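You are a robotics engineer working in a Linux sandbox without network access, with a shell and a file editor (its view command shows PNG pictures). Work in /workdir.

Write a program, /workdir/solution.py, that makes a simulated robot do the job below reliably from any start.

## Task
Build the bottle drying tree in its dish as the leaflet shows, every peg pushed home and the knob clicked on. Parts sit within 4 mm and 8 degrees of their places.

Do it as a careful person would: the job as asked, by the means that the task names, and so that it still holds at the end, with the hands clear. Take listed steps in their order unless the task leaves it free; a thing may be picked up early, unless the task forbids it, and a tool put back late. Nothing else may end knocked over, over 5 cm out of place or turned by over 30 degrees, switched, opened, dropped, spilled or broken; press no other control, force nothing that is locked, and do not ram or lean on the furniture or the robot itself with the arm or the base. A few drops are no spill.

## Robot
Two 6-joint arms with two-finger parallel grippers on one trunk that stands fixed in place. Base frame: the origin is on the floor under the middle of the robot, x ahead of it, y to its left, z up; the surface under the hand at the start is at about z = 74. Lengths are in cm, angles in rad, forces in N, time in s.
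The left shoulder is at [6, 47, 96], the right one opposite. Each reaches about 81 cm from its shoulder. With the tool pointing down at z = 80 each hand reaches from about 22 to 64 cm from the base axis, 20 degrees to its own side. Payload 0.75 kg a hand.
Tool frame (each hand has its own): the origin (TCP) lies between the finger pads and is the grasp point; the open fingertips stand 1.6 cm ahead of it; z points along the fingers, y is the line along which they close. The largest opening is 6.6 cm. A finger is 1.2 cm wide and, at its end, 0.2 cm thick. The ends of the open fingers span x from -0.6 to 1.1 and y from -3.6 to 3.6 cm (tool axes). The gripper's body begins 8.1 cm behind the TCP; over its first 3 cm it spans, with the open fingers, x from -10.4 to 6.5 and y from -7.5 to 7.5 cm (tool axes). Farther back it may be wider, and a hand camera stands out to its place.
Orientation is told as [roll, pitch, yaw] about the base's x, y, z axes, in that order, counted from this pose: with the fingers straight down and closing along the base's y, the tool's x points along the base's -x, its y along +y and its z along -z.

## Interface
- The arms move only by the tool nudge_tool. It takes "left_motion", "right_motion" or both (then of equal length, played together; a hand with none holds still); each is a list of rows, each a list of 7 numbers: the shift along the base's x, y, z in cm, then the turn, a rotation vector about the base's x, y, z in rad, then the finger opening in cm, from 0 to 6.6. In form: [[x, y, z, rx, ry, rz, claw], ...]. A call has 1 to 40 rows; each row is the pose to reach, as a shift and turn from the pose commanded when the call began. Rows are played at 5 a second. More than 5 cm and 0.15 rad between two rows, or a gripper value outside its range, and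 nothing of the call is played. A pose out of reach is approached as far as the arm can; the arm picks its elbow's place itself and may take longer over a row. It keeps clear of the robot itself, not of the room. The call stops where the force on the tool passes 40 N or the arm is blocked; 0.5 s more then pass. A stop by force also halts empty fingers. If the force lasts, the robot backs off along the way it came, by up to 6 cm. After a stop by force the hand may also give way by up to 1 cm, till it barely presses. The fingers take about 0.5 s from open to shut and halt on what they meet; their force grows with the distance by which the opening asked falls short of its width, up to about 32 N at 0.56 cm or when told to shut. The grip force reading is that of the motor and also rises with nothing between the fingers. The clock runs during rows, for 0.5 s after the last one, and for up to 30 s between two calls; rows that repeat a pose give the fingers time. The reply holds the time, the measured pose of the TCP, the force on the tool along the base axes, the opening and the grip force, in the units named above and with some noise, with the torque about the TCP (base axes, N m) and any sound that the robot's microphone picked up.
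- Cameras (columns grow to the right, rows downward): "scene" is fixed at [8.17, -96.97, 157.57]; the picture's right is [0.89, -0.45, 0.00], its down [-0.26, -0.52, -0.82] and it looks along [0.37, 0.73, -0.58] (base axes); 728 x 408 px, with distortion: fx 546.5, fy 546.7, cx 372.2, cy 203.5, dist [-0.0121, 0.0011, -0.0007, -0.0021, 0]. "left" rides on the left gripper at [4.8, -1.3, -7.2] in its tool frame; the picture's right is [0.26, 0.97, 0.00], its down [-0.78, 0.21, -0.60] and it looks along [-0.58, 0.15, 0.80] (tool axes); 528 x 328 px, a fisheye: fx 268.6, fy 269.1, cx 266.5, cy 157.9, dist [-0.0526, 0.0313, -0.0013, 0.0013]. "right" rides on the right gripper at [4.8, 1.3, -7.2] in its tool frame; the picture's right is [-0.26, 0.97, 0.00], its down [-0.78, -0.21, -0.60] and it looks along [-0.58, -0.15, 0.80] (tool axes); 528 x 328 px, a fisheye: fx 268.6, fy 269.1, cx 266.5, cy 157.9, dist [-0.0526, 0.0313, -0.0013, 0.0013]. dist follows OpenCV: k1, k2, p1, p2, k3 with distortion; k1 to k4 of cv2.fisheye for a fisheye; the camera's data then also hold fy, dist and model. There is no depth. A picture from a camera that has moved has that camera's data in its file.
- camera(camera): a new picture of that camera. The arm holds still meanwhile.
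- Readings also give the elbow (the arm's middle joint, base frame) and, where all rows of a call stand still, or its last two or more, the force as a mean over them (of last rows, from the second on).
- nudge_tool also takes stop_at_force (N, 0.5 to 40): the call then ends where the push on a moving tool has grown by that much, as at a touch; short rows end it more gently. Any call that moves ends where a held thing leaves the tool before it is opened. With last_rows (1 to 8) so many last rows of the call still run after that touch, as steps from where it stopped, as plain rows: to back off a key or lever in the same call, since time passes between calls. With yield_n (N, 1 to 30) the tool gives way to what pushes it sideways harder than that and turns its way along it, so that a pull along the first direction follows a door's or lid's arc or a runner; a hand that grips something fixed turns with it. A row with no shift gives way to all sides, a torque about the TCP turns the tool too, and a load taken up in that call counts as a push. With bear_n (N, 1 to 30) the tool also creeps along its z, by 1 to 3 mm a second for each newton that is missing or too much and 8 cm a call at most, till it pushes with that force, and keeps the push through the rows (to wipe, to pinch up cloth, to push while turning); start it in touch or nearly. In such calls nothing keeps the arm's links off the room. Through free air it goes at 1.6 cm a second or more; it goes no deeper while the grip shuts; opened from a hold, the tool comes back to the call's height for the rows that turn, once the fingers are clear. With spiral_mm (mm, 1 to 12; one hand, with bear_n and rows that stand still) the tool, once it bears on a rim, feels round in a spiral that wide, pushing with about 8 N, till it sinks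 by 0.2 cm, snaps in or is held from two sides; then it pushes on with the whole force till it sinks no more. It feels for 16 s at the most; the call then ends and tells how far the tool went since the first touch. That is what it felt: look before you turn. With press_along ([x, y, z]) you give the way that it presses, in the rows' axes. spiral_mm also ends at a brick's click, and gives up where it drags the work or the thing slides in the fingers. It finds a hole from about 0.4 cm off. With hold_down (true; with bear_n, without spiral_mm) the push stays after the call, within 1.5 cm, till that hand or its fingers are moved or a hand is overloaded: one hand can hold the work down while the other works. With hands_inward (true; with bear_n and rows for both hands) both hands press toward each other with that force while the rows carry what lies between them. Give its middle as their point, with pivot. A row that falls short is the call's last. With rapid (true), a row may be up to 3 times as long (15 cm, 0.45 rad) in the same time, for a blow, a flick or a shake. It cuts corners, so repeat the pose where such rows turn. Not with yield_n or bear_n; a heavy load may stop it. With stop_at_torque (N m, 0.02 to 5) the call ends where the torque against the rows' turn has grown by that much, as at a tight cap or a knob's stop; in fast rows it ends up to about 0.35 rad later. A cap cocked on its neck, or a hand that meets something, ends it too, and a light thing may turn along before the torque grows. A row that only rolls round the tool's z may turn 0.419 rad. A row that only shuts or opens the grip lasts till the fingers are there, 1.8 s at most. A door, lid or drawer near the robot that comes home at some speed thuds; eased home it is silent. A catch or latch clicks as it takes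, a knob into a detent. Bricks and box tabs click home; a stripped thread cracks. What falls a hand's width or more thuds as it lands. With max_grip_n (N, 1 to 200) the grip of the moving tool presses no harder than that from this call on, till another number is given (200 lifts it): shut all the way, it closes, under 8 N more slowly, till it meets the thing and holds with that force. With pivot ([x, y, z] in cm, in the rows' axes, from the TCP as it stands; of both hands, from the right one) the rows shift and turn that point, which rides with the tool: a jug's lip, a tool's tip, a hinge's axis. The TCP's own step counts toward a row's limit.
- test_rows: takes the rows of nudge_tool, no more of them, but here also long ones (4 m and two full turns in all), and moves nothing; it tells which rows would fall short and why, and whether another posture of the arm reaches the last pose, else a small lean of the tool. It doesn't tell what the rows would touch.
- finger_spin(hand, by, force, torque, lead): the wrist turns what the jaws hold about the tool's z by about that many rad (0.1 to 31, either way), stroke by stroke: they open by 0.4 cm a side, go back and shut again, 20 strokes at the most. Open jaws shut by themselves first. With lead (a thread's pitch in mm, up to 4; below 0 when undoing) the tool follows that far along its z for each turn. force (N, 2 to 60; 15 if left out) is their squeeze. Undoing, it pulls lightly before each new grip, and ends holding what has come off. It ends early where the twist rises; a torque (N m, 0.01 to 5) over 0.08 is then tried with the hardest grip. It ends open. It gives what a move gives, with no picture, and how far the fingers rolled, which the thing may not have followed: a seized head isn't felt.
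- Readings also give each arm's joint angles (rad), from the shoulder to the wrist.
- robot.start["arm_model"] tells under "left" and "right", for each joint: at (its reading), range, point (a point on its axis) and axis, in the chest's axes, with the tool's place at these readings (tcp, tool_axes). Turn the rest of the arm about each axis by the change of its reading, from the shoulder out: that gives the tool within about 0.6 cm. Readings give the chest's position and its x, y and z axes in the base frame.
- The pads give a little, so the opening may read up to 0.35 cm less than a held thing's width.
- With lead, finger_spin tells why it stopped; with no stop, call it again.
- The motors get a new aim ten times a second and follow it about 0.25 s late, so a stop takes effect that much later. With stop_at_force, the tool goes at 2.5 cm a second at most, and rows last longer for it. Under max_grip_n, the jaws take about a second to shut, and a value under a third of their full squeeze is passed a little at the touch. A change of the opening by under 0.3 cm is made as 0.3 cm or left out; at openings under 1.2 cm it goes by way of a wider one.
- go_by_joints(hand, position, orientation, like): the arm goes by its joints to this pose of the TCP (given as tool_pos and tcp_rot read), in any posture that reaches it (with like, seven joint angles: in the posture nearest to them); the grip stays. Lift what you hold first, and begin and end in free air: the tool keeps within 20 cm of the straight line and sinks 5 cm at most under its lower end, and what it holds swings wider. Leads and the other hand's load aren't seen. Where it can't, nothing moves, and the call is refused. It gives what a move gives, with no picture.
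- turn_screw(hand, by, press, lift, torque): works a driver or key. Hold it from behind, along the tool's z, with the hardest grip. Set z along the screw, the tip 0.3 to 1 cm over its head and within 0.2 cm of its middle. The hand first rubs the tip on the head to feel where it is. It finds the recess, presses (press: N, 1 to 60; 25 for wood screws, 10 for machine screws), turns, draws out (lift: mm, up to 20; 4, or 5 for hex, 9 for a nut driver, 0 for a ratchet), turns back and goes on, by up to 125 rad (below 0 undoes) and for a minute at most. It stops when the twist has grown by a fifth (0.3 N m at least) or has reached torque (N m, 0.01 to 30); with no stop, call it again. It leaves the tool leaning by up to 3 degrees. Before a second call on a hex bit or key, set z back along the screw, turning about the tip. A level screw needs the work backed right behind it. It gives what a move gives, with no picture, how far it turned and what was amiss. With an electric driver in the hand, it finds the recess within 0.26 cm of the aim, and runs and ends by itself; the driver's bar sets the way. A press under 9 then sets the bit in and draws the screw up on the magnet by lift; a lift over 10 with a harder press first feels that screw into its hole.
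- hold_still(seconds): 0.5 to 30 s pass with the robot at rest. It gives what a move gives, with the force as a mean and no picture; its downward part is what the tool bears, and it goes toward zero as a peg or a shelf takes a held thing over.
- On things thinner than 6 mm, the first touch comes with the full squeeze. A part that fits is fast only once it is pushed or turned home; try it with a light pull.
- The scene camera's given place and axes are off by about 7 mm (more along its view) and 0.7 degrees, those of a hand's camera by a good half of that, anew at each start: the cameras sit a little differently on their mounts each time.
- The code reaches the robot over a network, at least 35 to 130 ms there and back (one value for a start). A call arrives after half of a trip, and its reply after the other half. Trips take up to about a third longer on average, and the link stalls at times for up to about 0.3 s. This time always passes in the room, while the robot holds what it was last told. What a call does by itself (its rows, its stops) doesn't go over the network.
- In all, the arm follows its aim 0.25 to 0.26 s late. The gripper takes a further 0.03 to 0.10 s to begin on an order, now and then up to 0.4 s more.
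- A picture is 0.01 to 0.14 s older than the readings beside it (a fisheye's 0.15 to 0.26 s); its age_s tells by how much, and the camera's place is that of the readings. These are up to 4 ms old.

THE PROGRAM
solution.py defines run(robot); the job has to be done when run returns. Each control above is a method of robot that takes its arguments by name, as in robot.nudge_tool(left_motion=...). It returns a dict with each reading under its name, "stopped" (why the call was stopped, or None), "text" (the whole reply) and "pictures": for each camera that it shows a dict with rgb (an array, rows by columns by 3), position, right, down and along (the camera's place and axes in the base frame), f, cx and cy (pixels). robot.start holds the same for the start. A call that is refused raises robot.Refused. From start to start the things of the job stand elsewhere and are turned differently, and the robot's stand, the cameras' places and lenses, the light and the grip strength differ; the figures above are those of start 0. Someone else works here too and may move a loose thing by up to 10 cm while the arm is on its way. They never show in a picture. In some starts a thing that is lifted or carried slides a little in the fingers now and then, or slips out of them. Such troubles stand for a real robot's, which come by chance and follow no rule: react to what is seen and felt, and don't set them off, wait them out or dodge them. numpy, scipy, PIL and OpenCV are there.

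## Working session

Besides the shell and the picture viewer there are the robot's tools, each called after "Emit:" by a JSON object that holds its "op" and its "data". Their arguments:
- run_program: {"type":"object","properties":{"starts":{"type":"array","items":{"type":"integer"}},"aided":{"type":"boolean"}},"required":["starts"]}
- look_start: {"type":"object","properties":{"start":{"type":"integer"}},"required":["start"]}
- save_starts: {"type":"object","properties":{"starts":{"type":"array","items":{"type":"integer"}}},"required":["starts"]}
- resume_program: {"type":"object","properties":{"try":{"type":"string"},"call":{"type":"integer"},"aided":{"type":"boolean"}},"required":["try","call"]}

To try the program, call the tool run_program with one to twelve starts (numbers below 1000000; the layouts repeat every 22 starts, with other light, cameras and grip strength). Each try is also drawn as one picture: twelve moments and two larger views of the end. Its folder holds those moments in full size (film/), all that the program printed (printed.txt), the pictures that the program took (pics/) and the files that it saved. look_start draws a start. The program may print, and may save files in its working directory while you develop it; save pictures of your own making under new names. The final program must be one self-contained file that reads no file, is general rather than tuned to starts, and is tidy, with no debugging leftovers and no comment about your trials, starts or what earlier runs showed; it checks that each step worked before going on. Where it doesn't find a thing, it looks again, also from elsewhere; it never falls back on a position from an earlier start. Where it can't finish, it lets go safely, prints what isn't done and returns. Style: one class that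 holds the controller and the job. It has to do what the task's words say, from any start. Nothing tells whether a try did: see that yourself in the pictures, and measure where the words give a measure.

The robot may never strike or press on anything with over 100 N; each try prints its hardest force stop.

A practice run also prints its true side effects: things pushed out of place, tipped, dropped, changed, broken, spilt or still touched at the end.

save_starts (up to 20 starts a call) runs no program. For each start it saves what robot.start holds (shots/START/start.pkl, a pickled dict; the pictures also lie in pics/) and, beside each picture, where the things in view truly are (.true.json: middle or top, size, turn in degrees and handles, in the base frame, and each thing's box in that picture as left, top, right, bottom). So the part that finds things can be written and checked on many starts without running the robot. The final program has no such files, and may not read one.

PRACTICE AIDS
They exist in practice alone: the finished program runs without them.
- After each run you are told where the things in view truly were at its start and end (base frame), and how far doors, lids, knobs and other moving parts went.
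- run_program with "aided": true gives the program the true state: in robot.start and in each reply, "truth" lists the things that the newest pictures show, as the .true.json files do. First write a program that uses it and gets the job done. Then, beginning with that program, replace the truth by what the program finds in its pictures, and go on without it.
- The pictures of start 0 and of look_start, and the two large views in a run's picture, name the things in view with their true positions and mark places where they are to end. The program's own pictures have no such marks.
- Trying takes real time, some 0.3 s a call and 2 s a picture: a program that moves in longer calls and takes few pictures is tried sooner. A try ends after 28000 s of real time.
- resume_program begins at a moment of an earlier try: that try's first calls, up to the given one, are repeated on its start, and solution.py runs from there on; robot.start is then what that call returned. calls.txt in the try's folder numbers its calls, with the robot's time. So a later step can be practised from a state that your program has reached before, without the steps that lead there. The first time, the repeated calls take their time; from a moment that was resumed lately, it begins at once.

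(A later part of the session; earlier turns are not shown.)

Emit:
{"op": "run_program", "data": {"starts": [80,81,82,83,84,85,86,87,88,89,90,101]}}

```text
start 80: the program ran to its end; ended at 1095 s after 606 calls; force stops 0; side effects: none; picture: runs/049_start80/film.png
truly, at the start (base frame, cm): bottle tree dish middle [41.6, -4.1, 77.1], turned -90.0 degrees; bottle tree hub middle [46.3, 13.4, 78.5], turned -90.0 degrees; bottle peg middle [30.8, 24.5, 79.1], turned -90.0 degrees; bottle peg middle [39.3, 24.4, 79.1], turned -90.0 degrees; bottle peg middle [47.8, 24.3, 79.1], turned -90.0 degrees; bottle peg middle [30.9, 30.5, 79.1], turned -90.0 degrees; bottle tree hub middle [46.0, -21.6, 78.5], turned -90.0 degrees; bottle peg middle [39.4, 30.4, 79.1], turned -90.0 degrees; bottle peg middle [47.9, 30.3, 79.1], turned -90.0 degrees; bottle peg middle [30.4, -32.5, 79.1], turned -90.0 degrees; bottle peg middle [38.9, -32.6, 79.1], turned -90.0 degrees; bottle tree hub middle [35.6, 15.0, 78.5], turned -170.0 degrees; bottle peg middle [47.4, -32.7, 79.1], turned -90.0 degrees; bottle peg middle [30.4, -38.5, 79.1], turned -90.0 degrees; bottle peg middle [38.9, -38.6, 79.1], turned -90.0 degrees; bottle peg middle [47.4, -38.7, 79.1], turned -90.0 degrees
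truly, at the end (base frame, cm): bottle tree dish middle [41.7, -4.7, 77.1], turned -95.0 degrees; bottle tree hub middle [41.7, -4.7, 81.1], turned 176.0 degrees; bottle peg middle [38.6, -1.3, 88.0], turned 152.0 degrees; bottle peg middle [45.2, -1.6, 88.0], turned 11.0 degrees; bottle peg middle [37.1, -4.5, 93.4], turned -94.0 degrees; bottle peg middle [41.9, -0.1, 93.4], turned 177.0 degrees; bottle tree hub middle [41.7, -4.7, 91.9], turned -93.0 degrees; bottle peg middle [46.4, -5.1, 82.6], turned 50.0 degrees; bottle peg middle [42.1, -0.1, 82.6], turned 138.0 degrees; bottle peg middle [44.8, -8.2, 88.0], turned 6.0 degrees; bottle peg middle [37.1, -4.4, 82.6], turned -129.0 degrees; bottle tree hub middle [41.7, -4.7, 86.5], turned 42.0 degrees; bottle peg middle [41.4, -9.4, 82.6], turned -40.0 degrees; bottle peg middle [46.4, -5.1, 93.4], turned 86.0 degrees; bottle peg middle [38.3, -7.8, 88.0], turned -48.0 degrees; bottle peg middle [41.4, -9.4, 93.4], turned -1.0 degrees
The drying tree is built.

start 81: the program ran to its end; ended at 1140 s after 617 calls; force stops 0; side effects: none; picture: runs/049_start81/film.png
truly, at the start (base frame, cm): bottle tree dish middle [50.6, -1.0, 77.1], turned -97.0 degrees; bottle tree hub middle [61.6, 15.8, 78.5], turned -93.0 degrees; bottle peg middle [46.1, 28.3, 79.1], turned -90.0 degrees; bottle peg middle [54.6, 28.3, 79.1], turned -90.0 degrees; bottle peg middle [63.1, 28.4, 79.1], turned -90.0 degrees; bottle peg middle [46.1, 34.3, 79.1], turned -90.0 degrees; bottle tree hub middle [61.9, -17.6, 78.5], turned -90.0 degrees; bottle peg middle [54.6, 34.3, 79.1], turned -90.0 degrees; bottle peg middle [63.1, 34.4, 79.1], turned -90.0 degrees; bottle peg middle [46.4, -28.7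, 79.1], turned -90.0 degrees; bottle peg middle [54.9, -28.7, 79.1], turned -90.0 degrees; bottle tree hub middle [45.8, 16.2, 78.5], turned -89.0 degrees; bottle peg middle [63.4, -28.6, 79.1], turned -90.0 degrees; bottle peg middle [46.5, -34.7, 79.1], turned -90.0 degrees; bottle peg middle [55.0, -34.7, 79.1], turned -90.0 degrees; bottle peg middle [63.5, -34.6, 79.1], turned -90.0 degrees
truly, at the end (base frame, cm): bottle tree dish middle [47.3, -3.8, 77.1], turned -94.0 degrees; bottle tree hub middle [47.3, -3.8, 81.1], turned -95.0 degrees; bottle peg middle [47.7, 0.9, 82.6], turned 107.0 degrees; bottle peg middle [50.9, -0.9, 88.0], turned -66.0 degrees; bottle peg middle [51.9, -4.3, 93.4], turned 96.0 degrees; bottle peg middle [44.4, -0.1, 88.0], turned -142.0 degrees; bottle tree hub middle [47.3, -3.8, 86.5], turned -51.0 degrees; bottle peg middle [42.7, -3.4, 82.6], turned 176.0 degrees; bottle peg middle [47.8, 0.8, 93.4], turned -94.0 degrees; bottle peg middle [46.9, -8.4, 82.6], turned -42.0 degrees; bottle peg middle [43.7, -6.7, 88.0], turned 142.0 degrees; bottle tree hub middle [47.3, -3.8, 91.9], turned 84.0 degrees; bottle peg middle [42.7, -3.2, 93.4], turned -108.0 degrees; bottle peg middle [50.2, -7.4, 88.0], turned 39.0 degrees; bottle peg middle [51.9, -4.2, 82.6], turned -159.0 degrees; bottle peg middle [46.8, -8.3, 93.4], turned -125.0 degrees
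Setback: an arm was stopped on its way
The drying tree is built.

start 82: the program ran to its end; ended at 1094 s after 623 calls; force stops 0; side effects: none; picture: runs/049_start82/film.png
truly, at the start (base frame, cm): bottle tree dish middle [51.9, -11.1, 77.1], turned -90.0 degrees; bottle tree hub middle [56.3, 6.4, 78.5], turned -90.0 degrees; bottle peg middle [40.7, 17.3, 79.1], turned -90.0 degrees; bottle peg middle [49.2, 17.4, 79.1], turned -90.0 degrees; bottle peg middle [57.7, 17.5, 79.1], turned -90.0 degrees; bottle peg middle [40.7, 23.3, 79.1], turned -90.0 degrees; bottle tree hub middle [56.7, -32.4, 78.5], turned 106.0 degrees; bottle peg middle [49.2, 23.4, 79.1], turned -90.0 degrees; bottle peg middle [57.7, 23.5, 79.1], turned -90.0 degrees; bottle peg middle [41.2, -39.7, 79.1], turned -90.0 degrees; bottle peg middle [49.7, -39.6, 79.1], turned -90.0 degrees; bottle tree hub middle [46.5, 4.7, 78.5], turned 11.0 degrees; bottle peg middle [58.2, -39.5, 79.1], turned -90.0 degrees; bottle peg middle [41.2, -45.7, 79.1], turned -90.0 degrees; bottle peg middle [49.7, -45.6, 79.1], turned -90.0 degrees; bottle peg middle [58.2, -45.5, 79.1], turned -90.0 degrees
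truly, at the end (base frame, cm): bottle tree dish middle [48.6, -10.0, 77.1], turned -92.0 degrees; bottle tree hub middle [48.6, -10.0, 81.1], turned -180.0 degrees; bottle peg middle [45.2, -6.9, 88.0], turned -88.0 degrees; bottle peg middle [48.6, -5.4, 82.6], turned -55.0 degrees; bottle peg middle [48.4, -5.4, 93.4], turned -60.0 degrees; bottle peg middle [45.5, -13.4, 88.0], turned -43.0 degrees; bottle tree hub middle [48.6, -10.0, 91.9], turned -178.0 degrees; bottle peg middle [44.0, -10.0, 82.6], turned -91.0 degrees; bottle peg middle [44.0, -10.3, 93.4], turned 60.0 degrees; bottle peg middle [51.8, -6.6, 88.0], turned 136.0 degrees; bottle tree hub middle [48.6, -10.0, 86.5], turned 47.0 degrees; bottle peg middle [48.7, -14.7, 93.4], turned -142.0 degrees; bottle peg middle [52.0, -13.2, 88.0], turned -20.0 degrees; bottle peg middle [53.3, -10.0, 82.6], turned 90.0 degrees; bottle peg middle [53.3, -9.9, 93.4], turned -124.0 degrees; teal stopper cup middle [48.5, -10.0, 96.2], turned -133.0 degrees
Setback: an arm was stopped on its way
Setback: the knob is not quite where it was
The drying tree is built.

start 83: the program ran to its end; ended at 1171 s after 613 calls; force stops 0; side effects: none; picture: runs/049_start83/film.png
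truly, at the start (base frame, cm): bottle tree dish middle [47.0, -11.0, 77.1], turned -90.0 degrees; bottle tree hub middle [44.5, 9.8, 78.5], turned 36.0 degrees; bottle peg middle [36.0, 17.5, 79.1], turned -90.0 degrees; bottle peg middle [44.5, 17.5, 79.1], turned -90.0 degrees; bottle peg middle [53.0, 17.5, 79.1], turned -90.0 degrees; bottle peg middle [36.0, 23.5, 79.1], turned -90.0 degrees; bottle tree hub middle [51.5, -28.5, 78.5], turned -90.0 degrees; bottle peg middle [44.5, 23.5, 79.1], turned -90.0 degrees; bottle peg middle [53.0, 23.5, 79.1], turned -90.0 degrees; bottle peg middle [36.0, -39.5, 79.1], turned -90.0 degrees; bottle peg middle [44.5, -39.5, 79.1], turned -90.0 degrees; bottle tree hub middle [30.6, 3.3, 78.5], turned 48.0 degrees; bottle peg middle [53.0, -39.5, 79.1], turned -90.0 degrees; bottle peg middle [36.0, -45.5, 79.1], turned -90.0 degrees; bottle peg middle [44.5, -45.5, 79.1], turned -90.0 degrees; bottle peg middle [53.0, -45.5, 79.1], turned -90.0 degrees
truly, at the end (base frame, cm): bottle tree dish middle [45.7, -8.0, 77.1], turned -85.0 degrees; bottle tree hub middle [45.7, -8.0, 81.1], turned 3.0 degrees; bottle peg middle [42.3, -4.8, 88.0], turned 159.0 degrees; bottle peg middle [41.0, -8.3, 82.6], turned -88.0 degrees; bottle peg middle [50.3, -8.0, 93.4], turned 102.0 degrees; bottle peg middle [48.9, -4.7, 88.0], turned 136.0 degrees; bottle tree hub middle [45.7, -8.0, 91.9], turned -179.0 degrees; bottle peg middle [45.4, -3.4, 82.6], turned 142.0 degrees; bottle peg middle [45.6, -3.4, 93.4], turned 67.0 degrees; bottle peg middle [50.3, -7.8, 82.6], turned 55.0 degrees; bottle peg middle [46.0, -12.7, 82.6], turned -33.0 degrees; bottle tree hub middle [45.7, -8.0, 86.5], turned 46.0 degrees; bottle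 peg middle [41.0, -8.1, 93.4], turned -90.0 degrees; bottle peg middle [42.5, -11.4, 88.0], turned -44.0 degrees; bottle peg middle [49.1, -11.2, 88.0], turned 46.0 degrees; bottle peg middle [45.7, -12.7, 93.4], turned -119.0 degrees
The drying tree is built.

start 84: the program ran to its end; ended at 1122 s after 617 calls; force stops 0; side effects: none; picture: runs/049_start84/film.png
truly, at the start (base frame, cm): bottle tree dish middle [51.9, -10.1, 77.1], turned -91.0 degrees; bottle tree hub middle [51.0, 7.7, 78.5], turned 83.0 degrees; bottle peg middle [41.3, 18.6, 79.1], turned -91.0 degrees; bottle peg middle [49.8, 18.4, 79.1], turned -91.0 degrees; bottle peg middle [58.3, 18.3, 79.1], turned -91.0 degrees; bottle peg middle [41.4, 24.6, 79.1], turned -91.0 degrees; bottle tree hub middle [56.1, -27.7, 78.5], turned -91.0 degrees; bottle peg middle [49.9, 24.4, 79.1], turned -91.0 degrees; bottle peg middle [58.4, 24.3, 79.1], turned -91.0 degrees; bottle peg middle [40.4, -38.4, 79.1], turned -91.0 degrees; bottle peg middle [48.9, -38.6, 79.1], turned -91.0 degrees; bottle tree hub middle [37.9, 10.1, 78.5], turned 45.0 degrees; bottle peg middle [57.4, -38.7, 79.1], turned -91.0 degrees; bottle peg middle [40.4, -44.4, 79.1], turned -91.0 degrees; bottle peg middle [48.9, -44.6, 79.1], turned -91.0 degrees; bottle peg middle [57.4, -44.7, 79.1], turned -91.0 degrees
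truly, at the end (base frame, cm): bottle tree dish middle [48.8, -7.2, 77.1], turned -89.0 degrees; bottle tree hub middle [48.8, -7.2, 81.1], turned 0.0 degrees; bottle peg middle [44.2, -7.2, 82.6], turned -159.0 degrees; bottle peg middle [45.6, -3.9, 88.0], turned -98.0 degrees; bottle peg middle [53.5, -7.5, 93.4], turned 99.0 degrees; bottle peg middle [52.2, -4.0, 88.0], turned 150.0 degrees; bottle tree hub middle [48.8, -7.3, 91.9], turned -3.0 degrees; bottle peg middle [48.8, -2.6, 82.6], turned -62.0 degrees; bottle peg middle [49.1, -2.6, 93.4], turned -167.0 degrees; bottle peg middle [48.8, -11.9, 82.6], turned -37.0 degrees; bottle tree hub middle [48.8, -7.2, 86.5], turned 43.0 degrees; bottle peg middle [44.2, -7.0, 93.4], turned 122.0 degrees; bottle peg middle [45.4, -10.4, 88.0], turned -47.0 degrees; bottle peg middle [53.5, -7.2, 82.6], turned 90.0 degrees; bottle peg middle [48.5, -11.9, 93.4], turned 140.0 degrees; teal stopper cup middle [48.8, -7.3, 96.2], turned -48.0 degrees
Setback: an arm was stopped on its way
The drying tree is built.

start 85: the program ran to its end; ended at 1139 s after 622 calls; force stops 0; side effects: none; picture: runs/049_start85/film.png
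truly, at the start (base frame, cm): bottle tree dish middle [47.3, 2.6, 77.1], turned 10.0 degrees; bottle tree hub middle [60.5, 22.0, 78.5], turned 141.0 degrees; bottle peg middle [46.0, 32.5, 79.1], turned -90.0 degrees; bottle peg middle [54.5, 32.5, 79.1], turned -90.0 degrees; bottle peg middle [63.0, 32.5, 79.1], turned -90.0 degrees; bottle peg middle [46.0, 38.5, 79.1], turned -90.0 degrees; bottle tree hub middle [61.4, -15.9, 78.5], turned -76.0 degrees; bottle peg middle [54.5, 38.5, 79.1], turned -90.0 degrees; bottle peg middle [63.0, 38.5, 79.1], turned -90.0 degrees; bottle peg middle [46.0, -24.5, 79.1], turned -90.0 degrees; bottle peg middle [54.5, -24.5, 79.1], turned -90.0 degrees; bottle tree hub middle [44.6, 19.7, 78.5], turned 161.0 degrees; bottle peg middle [63.0, -24.5, 79.1], turned -90.0 degrees; bottle peg middle [46.0, -30.5, 79.1], turned -90.0 degrees; bottle peg middle [54.5, -30.5, 79.1], turned -90.0 degrees; bottle peg middle [63.0, -30.5, 79.1], turned -90.0 degrees
truly, at the end (base frame, cm): bottle tree dish middle [44.1, 3.0, 77.1], turned 3.0 degrees; bottle tree hub middle [44.1, 3.0, 86.5], turned 50.0 degrees; bottle peg middle [43.8, 7.6, 82.6], turned 115.0 degrees; bottle peg middle [40.6, 5.9, 88.0], turned 117.0 degrees; bottle peg middle [39.5, 2.5, 93.4], turned -71.0 degrees; bottle peg middle [47.1, 6.5, 88.0], turned 140.0 degrees; bottle tree hub middle [44.1, 3.0, 81.1], turned -86.0 degrees; bottle peg middle [48.8, 3.3, 82.6], turned 58.0 degrees; bottle peg middle [43.7, 7.6, 93.4], turned -144.0 degrees; bottle peg middle [44.5, -1.7, 82.6], turned -32.0 degrees; bottle peg middle [47.7, 0.0, 88.0], turned 37.0 degrees; bottle tree hub middle [44.2, 2.9, 91.9], turned -85.0 degrees; bottle peg middle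 [48.8, 3.3, 93.4], turned 82.0 degrees; bottle peg middle [39.5, 2.6, 82.6], turned -83.0 degrees; bottle peg middle [41.2, -0.6, 88.0], turned 74.0 degrees; bottle peg middle [44.6, -1.7, 93.4], turned 26.0 degrees
The drying tree is built.

start 86: the program ran to its end; ended at 1182 s after 644 calls; force stops 0; side effects: none; picture: runs/049_start86/film.png
truly, at the start (base frame, cm): bottle tree dish middle [53.3, 3.8, 77.1], turned -161.0 degrees; bottle tree hub middle [60.1, 23.6, 78.5], turned 45.0 degrees; bottle peg middle [46.0, 32.5, 79.1], turned -90.0 degrees; bottle peg middle [54.5, 32.5, 79.1], turned -90.0 degrees; bottle peg middle [63.0, 32.5, 79.1], turned -90.0 degrees; bottle tree hub middle [61.5, -13.5, 78.5], turned -90.0 degrees; bottle peg middle [54.5, 38.5, 79.1], turned -90.0 degrees; bottle peg middle [63.0, 38.5, 79.1], turned -90.0 degrees; bottle peg middle [46.0, -24.5, 79.1], turned -90.0 degrees; bottle peg middle [54.5, -24.5, 79.1], turned -90.0 degrees; bottle tree hub middle [43.9, 21.9, 78.5], turned -84.0 degrees; bottle peg middle [63.0, -24.5, 79.1], turned -90.0 degrees; bottle peg middle [46.0, -30.5, 79.1], turned -90.0 degrees; bottle peg middle [54.5, -30.5, 79.1], turned -90.0 degrees; bottle peg middle [63.0, -30.5, 79.1], turned -90.0 degrees; teal stopper cup middle [51.6, -16.7, 77.4], turned -73.0 degrees
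truly, at the end (base frame, cm): bottle tree dish middle [50.8, 6.4, 77.1], turned -155.0 degrees; bottle tree hub middle [50.8, 6.4, 86.5], turned -24.0 degrees; bottle peg middle [55.1, 8.3, 82.6], turned 44.0 degrees; bottle peg middle [46.6, 8.3, 88.0], turned 51.0 degrees; bottle peg middle [55.2, 8.0, 93.4], turned -131.0 degrees; bottle peg middle [52.7, 10.7, 88.0], turned 155.0 degrees; bottle tree hub middle [50.8, 6.4, 81.1], turned -67.0 degrees; bottle peg middle [49.0, 10.7, 82.6], turned 166.0 degrees; bottle peg middle [49.3, 10.8, 93.4], turned -150.0 degrees; bottle peg middle [52.7, 2.2, 82.6], turned 28.0 degrees; bottle peg middle [55.1, 4.6, 88.0], turned 179.0 degrees; bottle tree hub middle [50.8, 6.4, 91.9], turned -70.0 degrees; bottle peg middle [46.5, 4.9, 93.4], turned 168.0 degrees; bottle peg middle [49.0, 2.2, 88.0], turned -25.0 degrees; bottle peg middle [46.6, 4.6, 82.6], turned 45.0 degrees; bottle peg middle [52.3, 2.1, 93.4], turned 4.0 degrees
The drying tree is built.

start 87: the program ran to its end; ended at 1089 s after 607 calls; force stops 0; side effects: none; picture: runs/049_start87/film.png
truly, at the start (base frame, cm): bottle tree dish middle [45.0, 5.0, 77.1], turned 100.0 degrees; bottle tree hub middle [39.5, 27.5, 78.5], turned 19.0 degrees; bottle peg middle [31.5, 35.0, 79.1], turned -90.0 degrees; bottle peg middle [40.0, 35.0, 79.1], turned -90.0 degrees; bottle peg middle [48.5, 35.0, 79.1], turned -90.0 degrees; bottle peg middle [31.6, 41.0, 79.1], turned -90.0 degrees; bottle tree hub middle [45.8, -13.6, 78.5], turned 93.0 degrees; bottle peg middle [40.1, 41.0, 79.1], turned -90.0 degrees; bottle peg middle [48.6, 41.0, 79.1], turned -90.0 degrees; bottle peg middle [31.4, -22.0, 79.1], turned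 -90.0 degrees; bottle peg middle [39.9, -22.0, 79.1], turned -90.0 degrees; bottle tree hub middle [25.7, 19.0, 78.5], turned -170.0 degrees; bottle peg middle [48.4, -22.0, 79.1], turned -90.0 degrees; bottle peg middle [31.4, -28.0, 79.1], turned -90.0 degrees; bottle peg middle [39.9, -28.0, 79.1], turned -90.0 degrees; bottle peg middle [48.4, -28.0, 79.1], turned -90.0 degrees
truly, at the end (base frame, cm): bottle tree dish middle [44.3, 5.4, 77.1], turned 96.0 degrees; bottle tree hub middle [44.3, 5.4, 86.5], turned -127.0 degrees; bottle peg middle [40.6, 8.2, 88.0], turned -63.0 degrees; bottle peg middle [43.7, 10.0, 82.6], turned 119.0 degrees; bottle peg middle [39.6, 4.8, 93.4], turned -82.0 degrees; bottle peg middle [43.6, 10.0, 93.4], turned -174.0 degrees; bottle tree hub middle [44.3, 5.4, 81.1], turned -173.0 degrees; bottle peg middle [48.9, 5.9, 82.6], turned 97.0 degrees; bottle peg middle [47.0, 9.1, 88.0], turned 106.0 degrees; bottle peg middle [48.0, 2.6, 88.0], turned 16.0 degrees; bottle peg middle [39.7, 4.8, 82.6], turned -119.0 degrees; bottle tree hub middle [44.2, 5.4, 91.9], turned 98.0 degrees; bottle peg middle [44.8, 0.8, 82.6], turned -30.0 degrees; bottle peg middle [48.8, 6.1, 93.4], turned -17.0 degrees; bottle peg middle [44.9, 0.8, 93.4], turned 8.0 degrees; bottle peg middle [41.5, 1.7, 88.0], turned -36.0 degrees
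The drying tree is built.

start 88: the program ran to its end; ended at 1108 s after 600 calls; force stops 0; side effects: none; picture: runs/049_start88/film.png
truly, at the start (base frame, cm): bottle tree dish middle [49.5, -4.3, 77.1], turned -78.0 degrees; bottle tree hub middle [56.3, 17.0, 78.5], turned 88.0 degrees; bottle peg middle [41.3, 24.0, 79.1], turned -90.0 degrees; bottle peg middle [49.8, 23.9, 79.1], turned -90.0 degrees; bottle peg middle [58.3, 23.9, 79.1], turned -90.0 degrees; bottle peg middle [41.3, 30.0, 79.1], turned -90.0 degrees; bottle tree hub middle [56.5, -22.1, 78.5], turned -90.0 degrees; bottle peg middle [49.8, 29.9, 79.1], turned -90.0 degrees; bottle peg middle [58.3, 29.9, 79.1], turned -90.0 degrees; bottle peg middle [41.0, -33.0, 79.1], turned -90.0 degrees; bottle peg middle [49.5, -33.1, 79.1], turned -90.0 degrees; bottle tree hub middle [43.6, 14.1, 78.5], turned -105.0 degrees; bottle peg middle [58.0, -33.1, 79.1], turned -90.0 degrees; bottle peg middle [40.9, -39.0, 79.1], turned -90.0 degrees; bottle peg middle [49.4, -39.1, 79.1], turned -90.0 degrees; bottle peg middle [57.9, -39.1, 79.1], turned -90.0 degrees
truly, at the end (base frame, cm): bottle tree dish middle [47.1, -4.5, 77.1], turned -79.0 degrees; bottle tree hub middle [47.1, -4.5, 81.1], turned 12.0 degrees; bottle peg middle [43.2, -1.9, 88.0], turned -124.0 degrees; bottle peg middle [46.1, 0.1, 82.6], turned 125.0 degrees; bottle peg middle [42.5, -5.3, 93.4], turned -69.0 degrees; bottle peg middle [49.6, -0.5, 88.0], turned 110.0 degrees; bottle tree hub middle [47.1, -4.4, 91.9], turned -79.0 degrees; bottle peg middle [51.7, -3.5, 82.6], turned 100.0 degrees; bottle peg middle [46.2, 0.1, 93.4], turned -46.0 degrees; bottle peg middle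 [51.0, -7.0, 88.0], turned 56.0 degrees; bottle peg middle [48.1, -9.0, 82.6], turned -24.0 degrees; bottle tree hub middle [47.1, -4.4, 86.5], turned 57.0 degrees; bottle peg middle [51.7, -3.6, 93.4], turned -67.0 degrees; bottle peg middle [44.6, -8.3, 88.0], turned -101.0 degrees; bottle peg middle [42.6, -5.4, 82.6], turned -79.0 degrees; bottle peg middle [48.0, -9.0, 93.4], turned 154.0 degrees
The drying tree is built.

start 89: the program ran to its end; ended at 1185 s after 656 calls; force stops 0; side effects: none; picture: runs/049_start89/film.png
truly, at the start (base frame, cm): bottle tree dish middle [52.2, 9.9, 77.1], turned -91.0 degrees; bottle tree hub middle [55.6, 26.6, 78.5], turned -174.0 degrees; bottle peg middle [41.8, 38.6, 79.1], turned -91.0 degrees; bottle peg middle [50.3, 38.4, 79.1], turned -91.0 degrees; bottle peg middle [58.8, 38.2, 79.1], turned -91.0 degrees; bottle peg middle [41.9, 44.6, 79.1], turned -91.0 degrees; bottle tree hub middle [56.3, -7.7, 78.5], turned -91.0 degrees; bottle peg middle [50.4, 44.4, 79.1], turned -91.0 degrees; bottle peg middle [58.9, 44.2, 79.1], turned -91.0 degrees; bottle peg middle [40.5, -18.4, 79.1], turned -91.0 degrees; bottle peg middle [49.0, -18.6, 79.1], turned -91.0 degrees; bottle tree hub middle [36.4, 15.2, 78.5], turned -70.0 degrees; bottle peg middle [57.5, -18.7, 79.1], turned -91.0 degrees; bottle peg middle [40.4, -24.4, 79.1], turned -91.0 degrees; bottle peg middle [48.9, -24.6, 79.1], turned -91.0 degrees; bottle peg middle [57.4, -24.7, 79.1], turned -91.0 degrees
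truly, at the end (base frame, cm): bottle tree dish middle [49.0, 7.6, 77.1], turned -88.0 degrees; bottle tree hub middle [49.0, 7.6, 81.1], turned -179.0 degrees; bottle peg middle [45.8, 10.9, 88.0], turned -138.0 degrees; bottle peg middle [48.9, 12.2, 82.6], turned 113.0 degrees; bottle peg middle [53.6, 7.5, 93.4], turned 125.0 degrees; bottle peg middle [52.3, 10.8, 88.0], turned 96.0 degrees; bottle tree hub middle [49.0, 7.6, 86.5], turned -136.0 degrees; bottle peg middle [49.1, 12.2, 93.4], turned 34.0 degrees; bottle peg middle [44.3, 7.5, 82.6], turned -158.0 degrees; bottle tree hub middle [49.0, 7.6, 91.9], turned 88.0 degrees; bottle peg middle [44.3, 7.7, 93.4], turned -69.0 degrees; bottle peg middle [45.6, 4.4, 88.0], turned -48.0 degrees; bottle peg middle [48.9, 2.9, 93.4], turned -37.0 degrees; teal stopper cup middle [48.9, 7.6, 96.2], turned -46.0 degrees; carrying knob middle [48.9, 7.6, 99.0], turned -105.0 degrees; dark parts board middle [49.7, 9.9, 75.3], turned -91.0 degrees
The drying tree is built.

start 90: the program ran to its end; ended at 1272 s after 696 calls; force stops 0; side effects: none; picture: runs/049_start90/film.png
truly, at the start (base frame, cm): bottle tree dish middle [57.1, 4.7, 77.1], turned -91.0 degrees; bottle tree hub middle [59.9, 24.5, 78.5], turned 95.0 degrees; bottle peg middle [46.4, 33.3, 79.1], turned -91.0 degrees; bottle peg middle [54.9, 33.2, 79.1], turned -91.0 degrees; bottle peg middle [63.4, 33.2, 79.1], turned -91.0 degrees; bottle peg middle [46.5, 39.3, 79.1], turned -91.0 degrees; bottle tree hub middle [40.1, -14.1, 78.5], turned -17.0 degrees; bottle peg middle [55.0, 39.2, 79.1], turned -91.0 degrees; bottle peg middle [63.5, 39.2, 79.1], turned -91.0 degrees; bottle peg middle [45.8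, -23.7, 79.1], turned -91.0 degrees; bottle peg middle [54.3, -23.8, 79.1], turned -91.0 degrees; bottle tree hub middle [41.4, 22.5, 78.5], turned 115.0 degrees; bottle peg middle [62.8, -23.8, 79.1], turned -91.0 degrees; bottle peg middle [45.8, -29.7, 79.1], turned -91.0 degrees; bottle peg middle [54.3, -29.8, 79.1], turned -91.0 degrees; bottle peg middle [62.8, -29.8, 79.1], turned -91.0 degrees
truly, at the end (base frame, cm): bottle tree dish middle [53.5, 5.8, 77.1], turned -87.0 degrees; bottle tree hub middle [53.5, 5.8, 86.5], turned 46.0 degrees; bottle peg middle [56.8, 9.1, 88.0], turned 118.0 degrees; bottle peg middle [50.2, 9.0, 88.0], turned 31.0 degrees; bottle peg middle [58.1, 5.9, 93.4], turned 120.0 degrees; bottle peg middle [58.2, 6.0, 82.6], turned -71.0 degrees; bottle tree hub middle [53.5, 5.8, 81.1], turned 2.0 degrees; bottle peg middle [53.3, 10.4, 82.6], turned 145.0 degrees; bottle peg middle [53.4, 10.5, 93.4], turned -147.0 degrees; bottle peg middle [56.9, 2.6, 88.0], turned 16.0 degrees; bottle peg middle [50.3, 2.5, 88.0], turned -137.0 degrees; bottle tree hub middle [53.5, 5.8, 91.9], turned -89.0 degrees; bottle peg middle [48.8, 5.7, 93.4], turned -100.0 degrees; bottle peg middle [48.9, 5.6, 82.6], turned -155.0 degrees; bottle peg middle [53.7, 1.2, 82.6], turned -143.0 degrees; bottle peg middle [53.6, 1.2, 93.4], turned -9.0 degrees
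The drying tree is built.

start 101: the program ran to its end; ended at 1096 s after 577 calls; force stops 0; side effects: none; picture: runs/049_start101/film.png
truly, at the start (base frame, cm): bottle tree dish middle [37.0, -1.0, 77.1], turned -90.0 degrees; bottle tree hub middle [39.6, 15.2, 78.5], turned -114.0 degrees; bottle peg middle [26.0, 27.5, 79.1], turned -90.0 degrees; bottle peg middle [34.5, 27.5, 79.1], turned -90.0 degrees; bottle peg middle [43.0, 27.5, 79.1], turned -90.0 degrees; bottle peg middle [26.0, 33.5, 79.1], turned -90.0 degrees; bottle tree hub middle [41.5, -18.5, 78.5], turned -90.0 degrees; bottle peg middle [34.5, 33.5, 79.1], turned -90.0 degrees; bottle peg middle [43.0, 33.5, 79.1], turned -90.0 degrees; bottle peg middle [26.0, -29.5, 79.1], turned -90.0 degrees; bottle peg middle [34.5, -29.5, 79.1], turned -90.0 degrees; bottle tree hub middle [23.4, 18.9, 78.5], turned 15.0 degrees; bottle peg middle [43.0, -29.5, 79.1], turned -90.0 degrees; bottle peg middle [26.0, -35.5, 79.1], turned -90.0 degrees; bottle peg middle [34.5, -35.5, 79.1], turned -90.0 degrees; bottle peg middle [43.0, -35.5, 79.1], turned -90.0 degrees
truly, at the end (base frame, cm): bottle tree dish middle [36.7, -1.4, 77.1], turned -85.0 degrees; bottle tree hub middle [36.7, -1.4, 86.5], turned 46.0 degrees; bottle peg middle [40.0, 2.0, 88.0], turned 136.0 degrees; bottle peg middle [41.4, -1.1, 82.6], turned 93.0 degrees; bottle peg middle [41.4, -1.3, 93.4], turned 24.0 degrees; bottle tree hub middle [36.7, -1.3, 91.9], turned 90.0 degrees; bottle peg middle [36.5, 3.3, 82.6], turned 147.0 degrees; bottle peg middle [36.7, 3.3, 93.4], turned 159.0 degrees; bottle peg middle [36.7, -6.0, 93.4], turned -36.0 degrees; bottle peg middle [32.1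, -1.6, 82.6], turned -122.0 degrees; bottle tree hub middle [36.7, -1.4, 81.1], turned -87.0 degrees; bottle peg middle [37.0, -6.0, 82.6], turned -33.0 degrees; bottle peg middle [33.4, 1.9, 88.0], turned 84.0 degrees; bottle peg middle [32.1, -1.4, 93.4], turned -88.0 degrees; bottle peg middle [33.5, -4.7, 88.0], turned -44.0 degrees; teal stopper cup middle [36.8, -1.3, 96.2], turned -135.0 degrees
Setback: an arm was stopped on its way
The drying tree is built.
```

```bash
cd /workdir; cat > e9.py <<'E'
import cv2,numpy as np,glob,sys
ims=[]
for s in sys.argv[2:]:
    fs=sorted(glob.glob(f'runs/{sys.argv[1]}_start{s}/pics/*.png'))
    a=cv2.imread(fs[-1])[::-1,::-1].copy(); cv2.putText(a,str(s),(5,25),0,.8,(0,255,255),2); ims.append(a)
while len(ims)%3: ims.append(ims[0]*0)
cv2.imwrite('v/b.png',np.vstack([np.hstack(ims[i:i+3]) for i in range(0,len(ims),3)]))
E
python3 e9.py 049 80 81 82 83 84 85 86 87 88 89 90 101; ls runs/049_start89/film; awk '{$1="";$2="";print}' runs/049_start81/calls.txt | sort | uniq -c; for s in 81 82 84 101; do grep -n go_by runs/049_start$s/calls.txt | tr '\n' ' '; echo; done
```

```text
00_0s.png
01_37s.png
02_87s.png
03_128s.png
04_180s.png
05_285s.png
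06_399s.png
07_608s.png
08_714s.png
09_835s.png
10_1029s.png
11_1185s.png
    178   s camera
      4   s go_by_joints
    435   s nudge_tool
1:1 1.0 s go_by_joints 2:2 1.9 s go_by_joints 444:444 824.0 s go_by_joints 445:445 824.8 s go_by_joints 
1:1 1.0 s go_by_joints 2:2 1.9 s go_by_joints 294:294 490.1 s go_by_joints 295:295 490.9 s go_by_joints 
1:1 1.0 s go_by_joints 2:2 1.9 s go_by_joints 199:199 349.3 s go_by_joints 200:200 350.1 s go_by_joints 
1:1 1.0 s go_by_joints 2:2 2.1 s go_by_joints 327:327 613.2 s go_by_joints 328:328 614.0 s go_by_joints 
```

View /workdir/v/b.png

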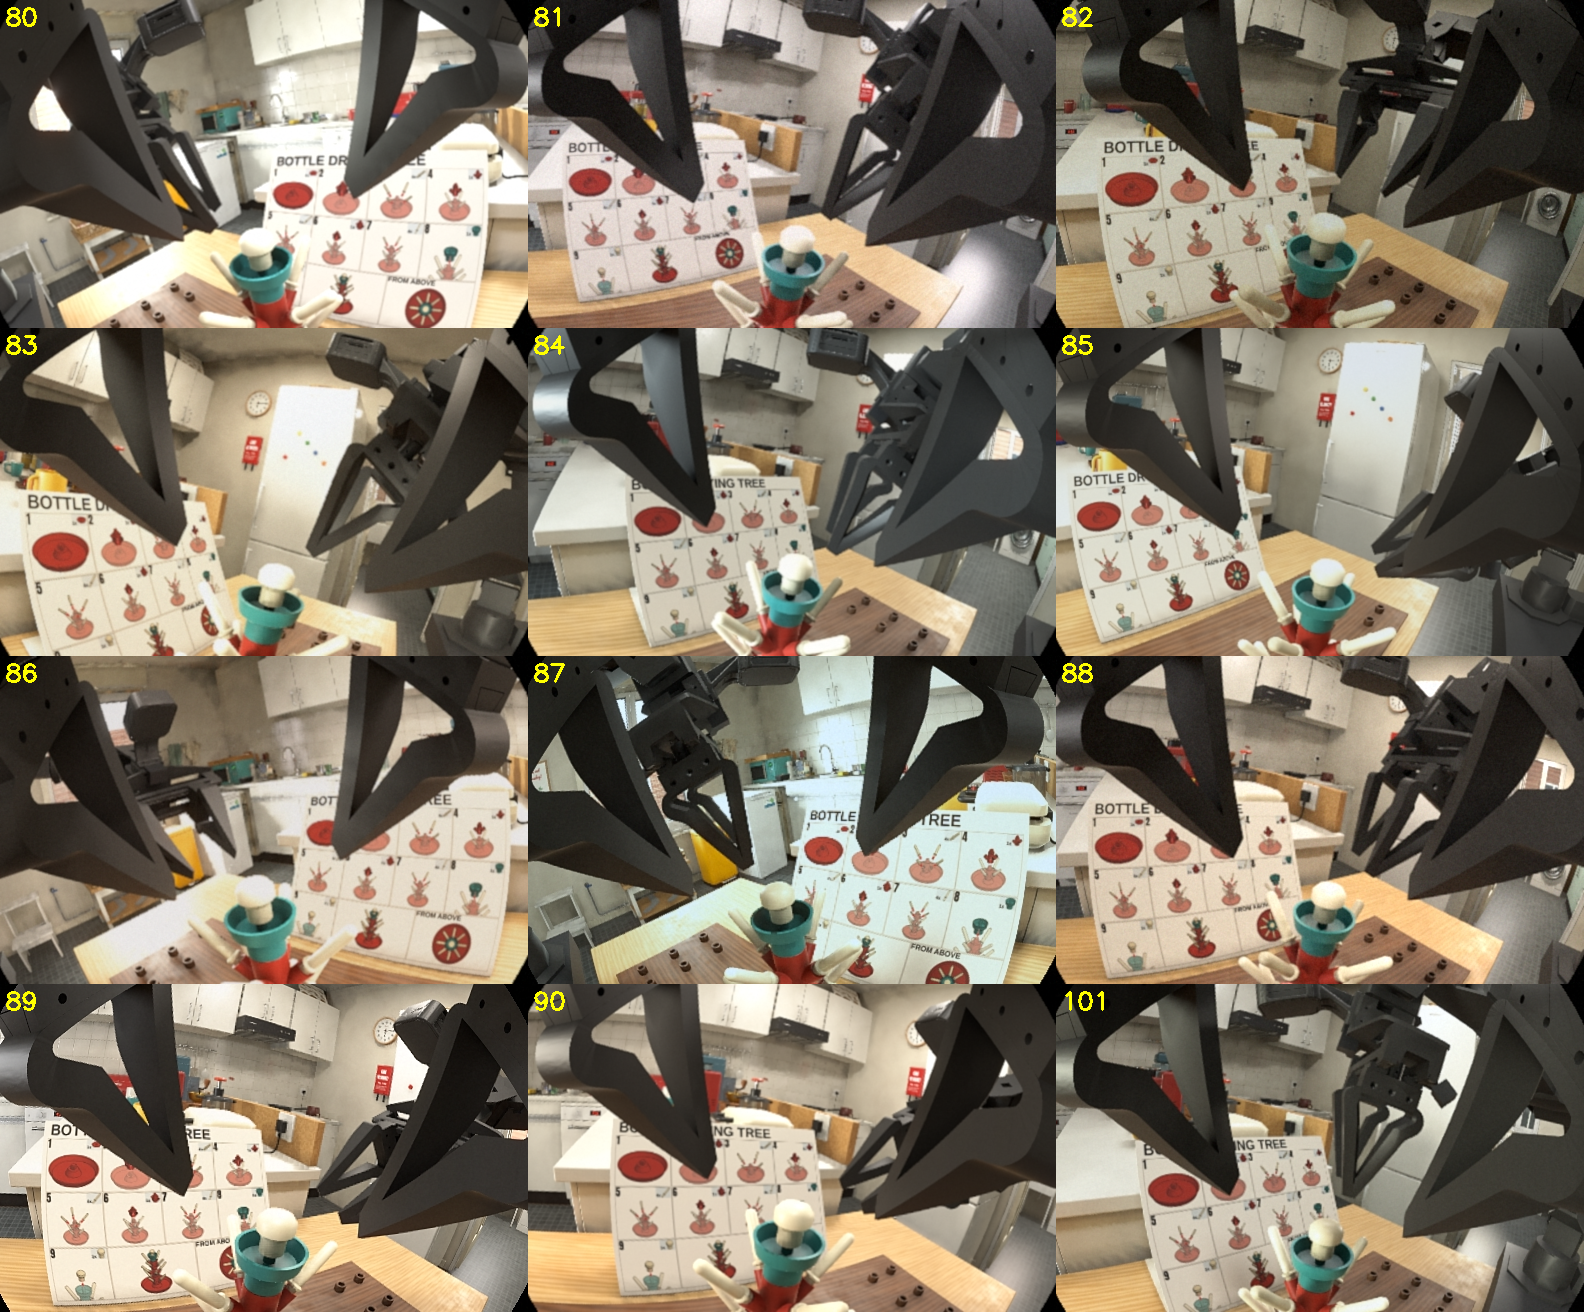

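View /workdir/runs/049_start89/film.png

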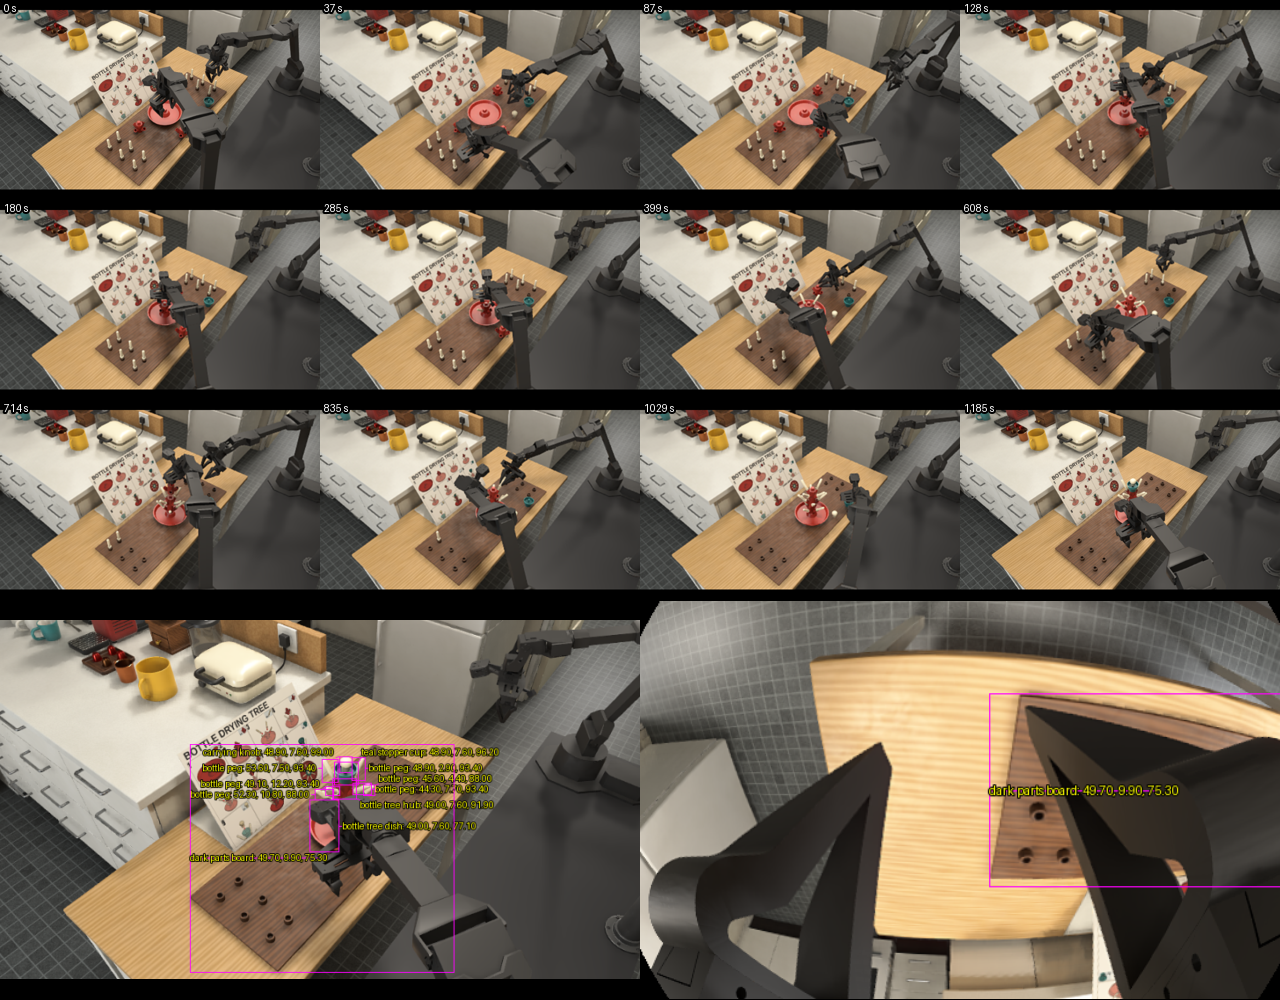

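```bash
cd /workdir; python3 - <<'E'
import cv2,numpy as np,glob
im=cv2.imread('runs/049_start89/film/10_1029s.png'); print(im.shape); h,w=im.shape[:2]
cx,cy=int(w*172/320),int(h*(505-410)/180); r=int(w*0.1)
a=cv2.resize(im[cy-r:cy+r,cx-r:cx+r],(656,656),interpolation=cv2.INTER_CUBIC)
fs=sorted(glob.glob('runs/049_start89/pics/*.png')); sel=fs[-32:-16:4]
b=[cv2.imread(f)[::-1,::-1] for f in sel]; print(sel)
cv2.imwrite('v/a.png',np.hstack([a,np.vstack([np.hstack(b[:2]),np.hstack(b[2:])])]))
E
grep -h -B1 "TROUBLE an arm was stopped" runs/03[2-9]*/dev.txt runs/04[0-8]*/dev.txt | cut -c1-260 | head -20; cmp solution.py old/solution_049.py && cmp solution.py runs/049_start80/solution.py && echo "final file = the one run"; grep -nE "open\(|pickle|truth|import " solution.py
```

```text
(400, 640, 3)
['runs/049_start89/pics/606_right.png', 'runs/049_start89/pics/626_left.png', 'runs/049_start89/pics/642_left.png', 'runs/049_start89/pics/651_left.png']
[457]   !! stopped in row 8 (right hand): the arm was blocked; the commanded pose is now the measured one None
[459] TROUBLE an arm was stopped on its way step/withdraw/slide/through/perform
--
[636]   seat peg3(-0.02 -0.01 0.02) peg4(-0.02 0.00 0.20) 
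[636] TROUBLE an arm was stopped on its way step/add_pegs/assemble/press/shake/perform
final file = the one run
5:from itertools import product
6:from types import SimpleNamespace as Record
8:import cv2
9:import numpy as np
10:from scipy.spatial.distance import cdist
11:from scipy.spatial.transform import Rotation
```

View /workdir/v/a.png

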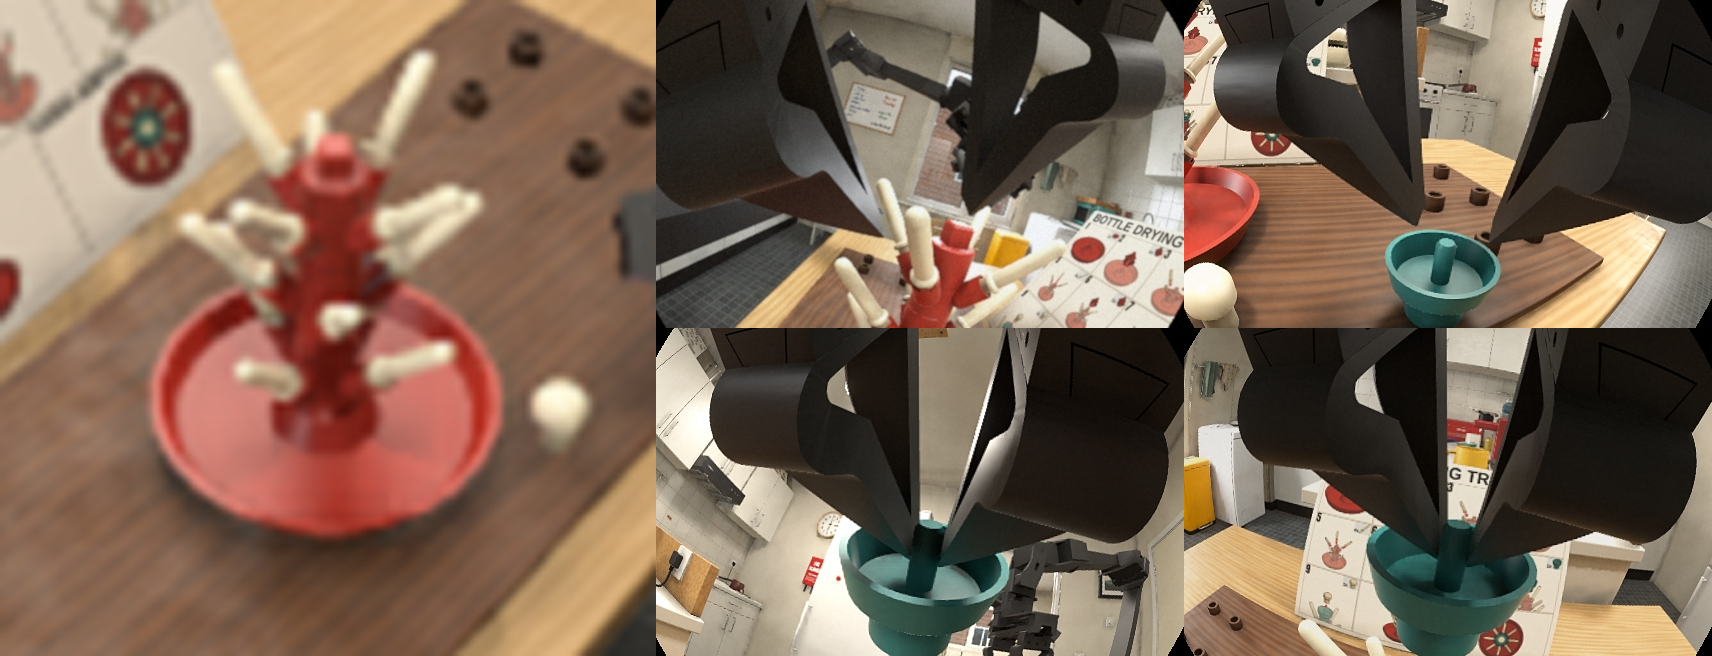

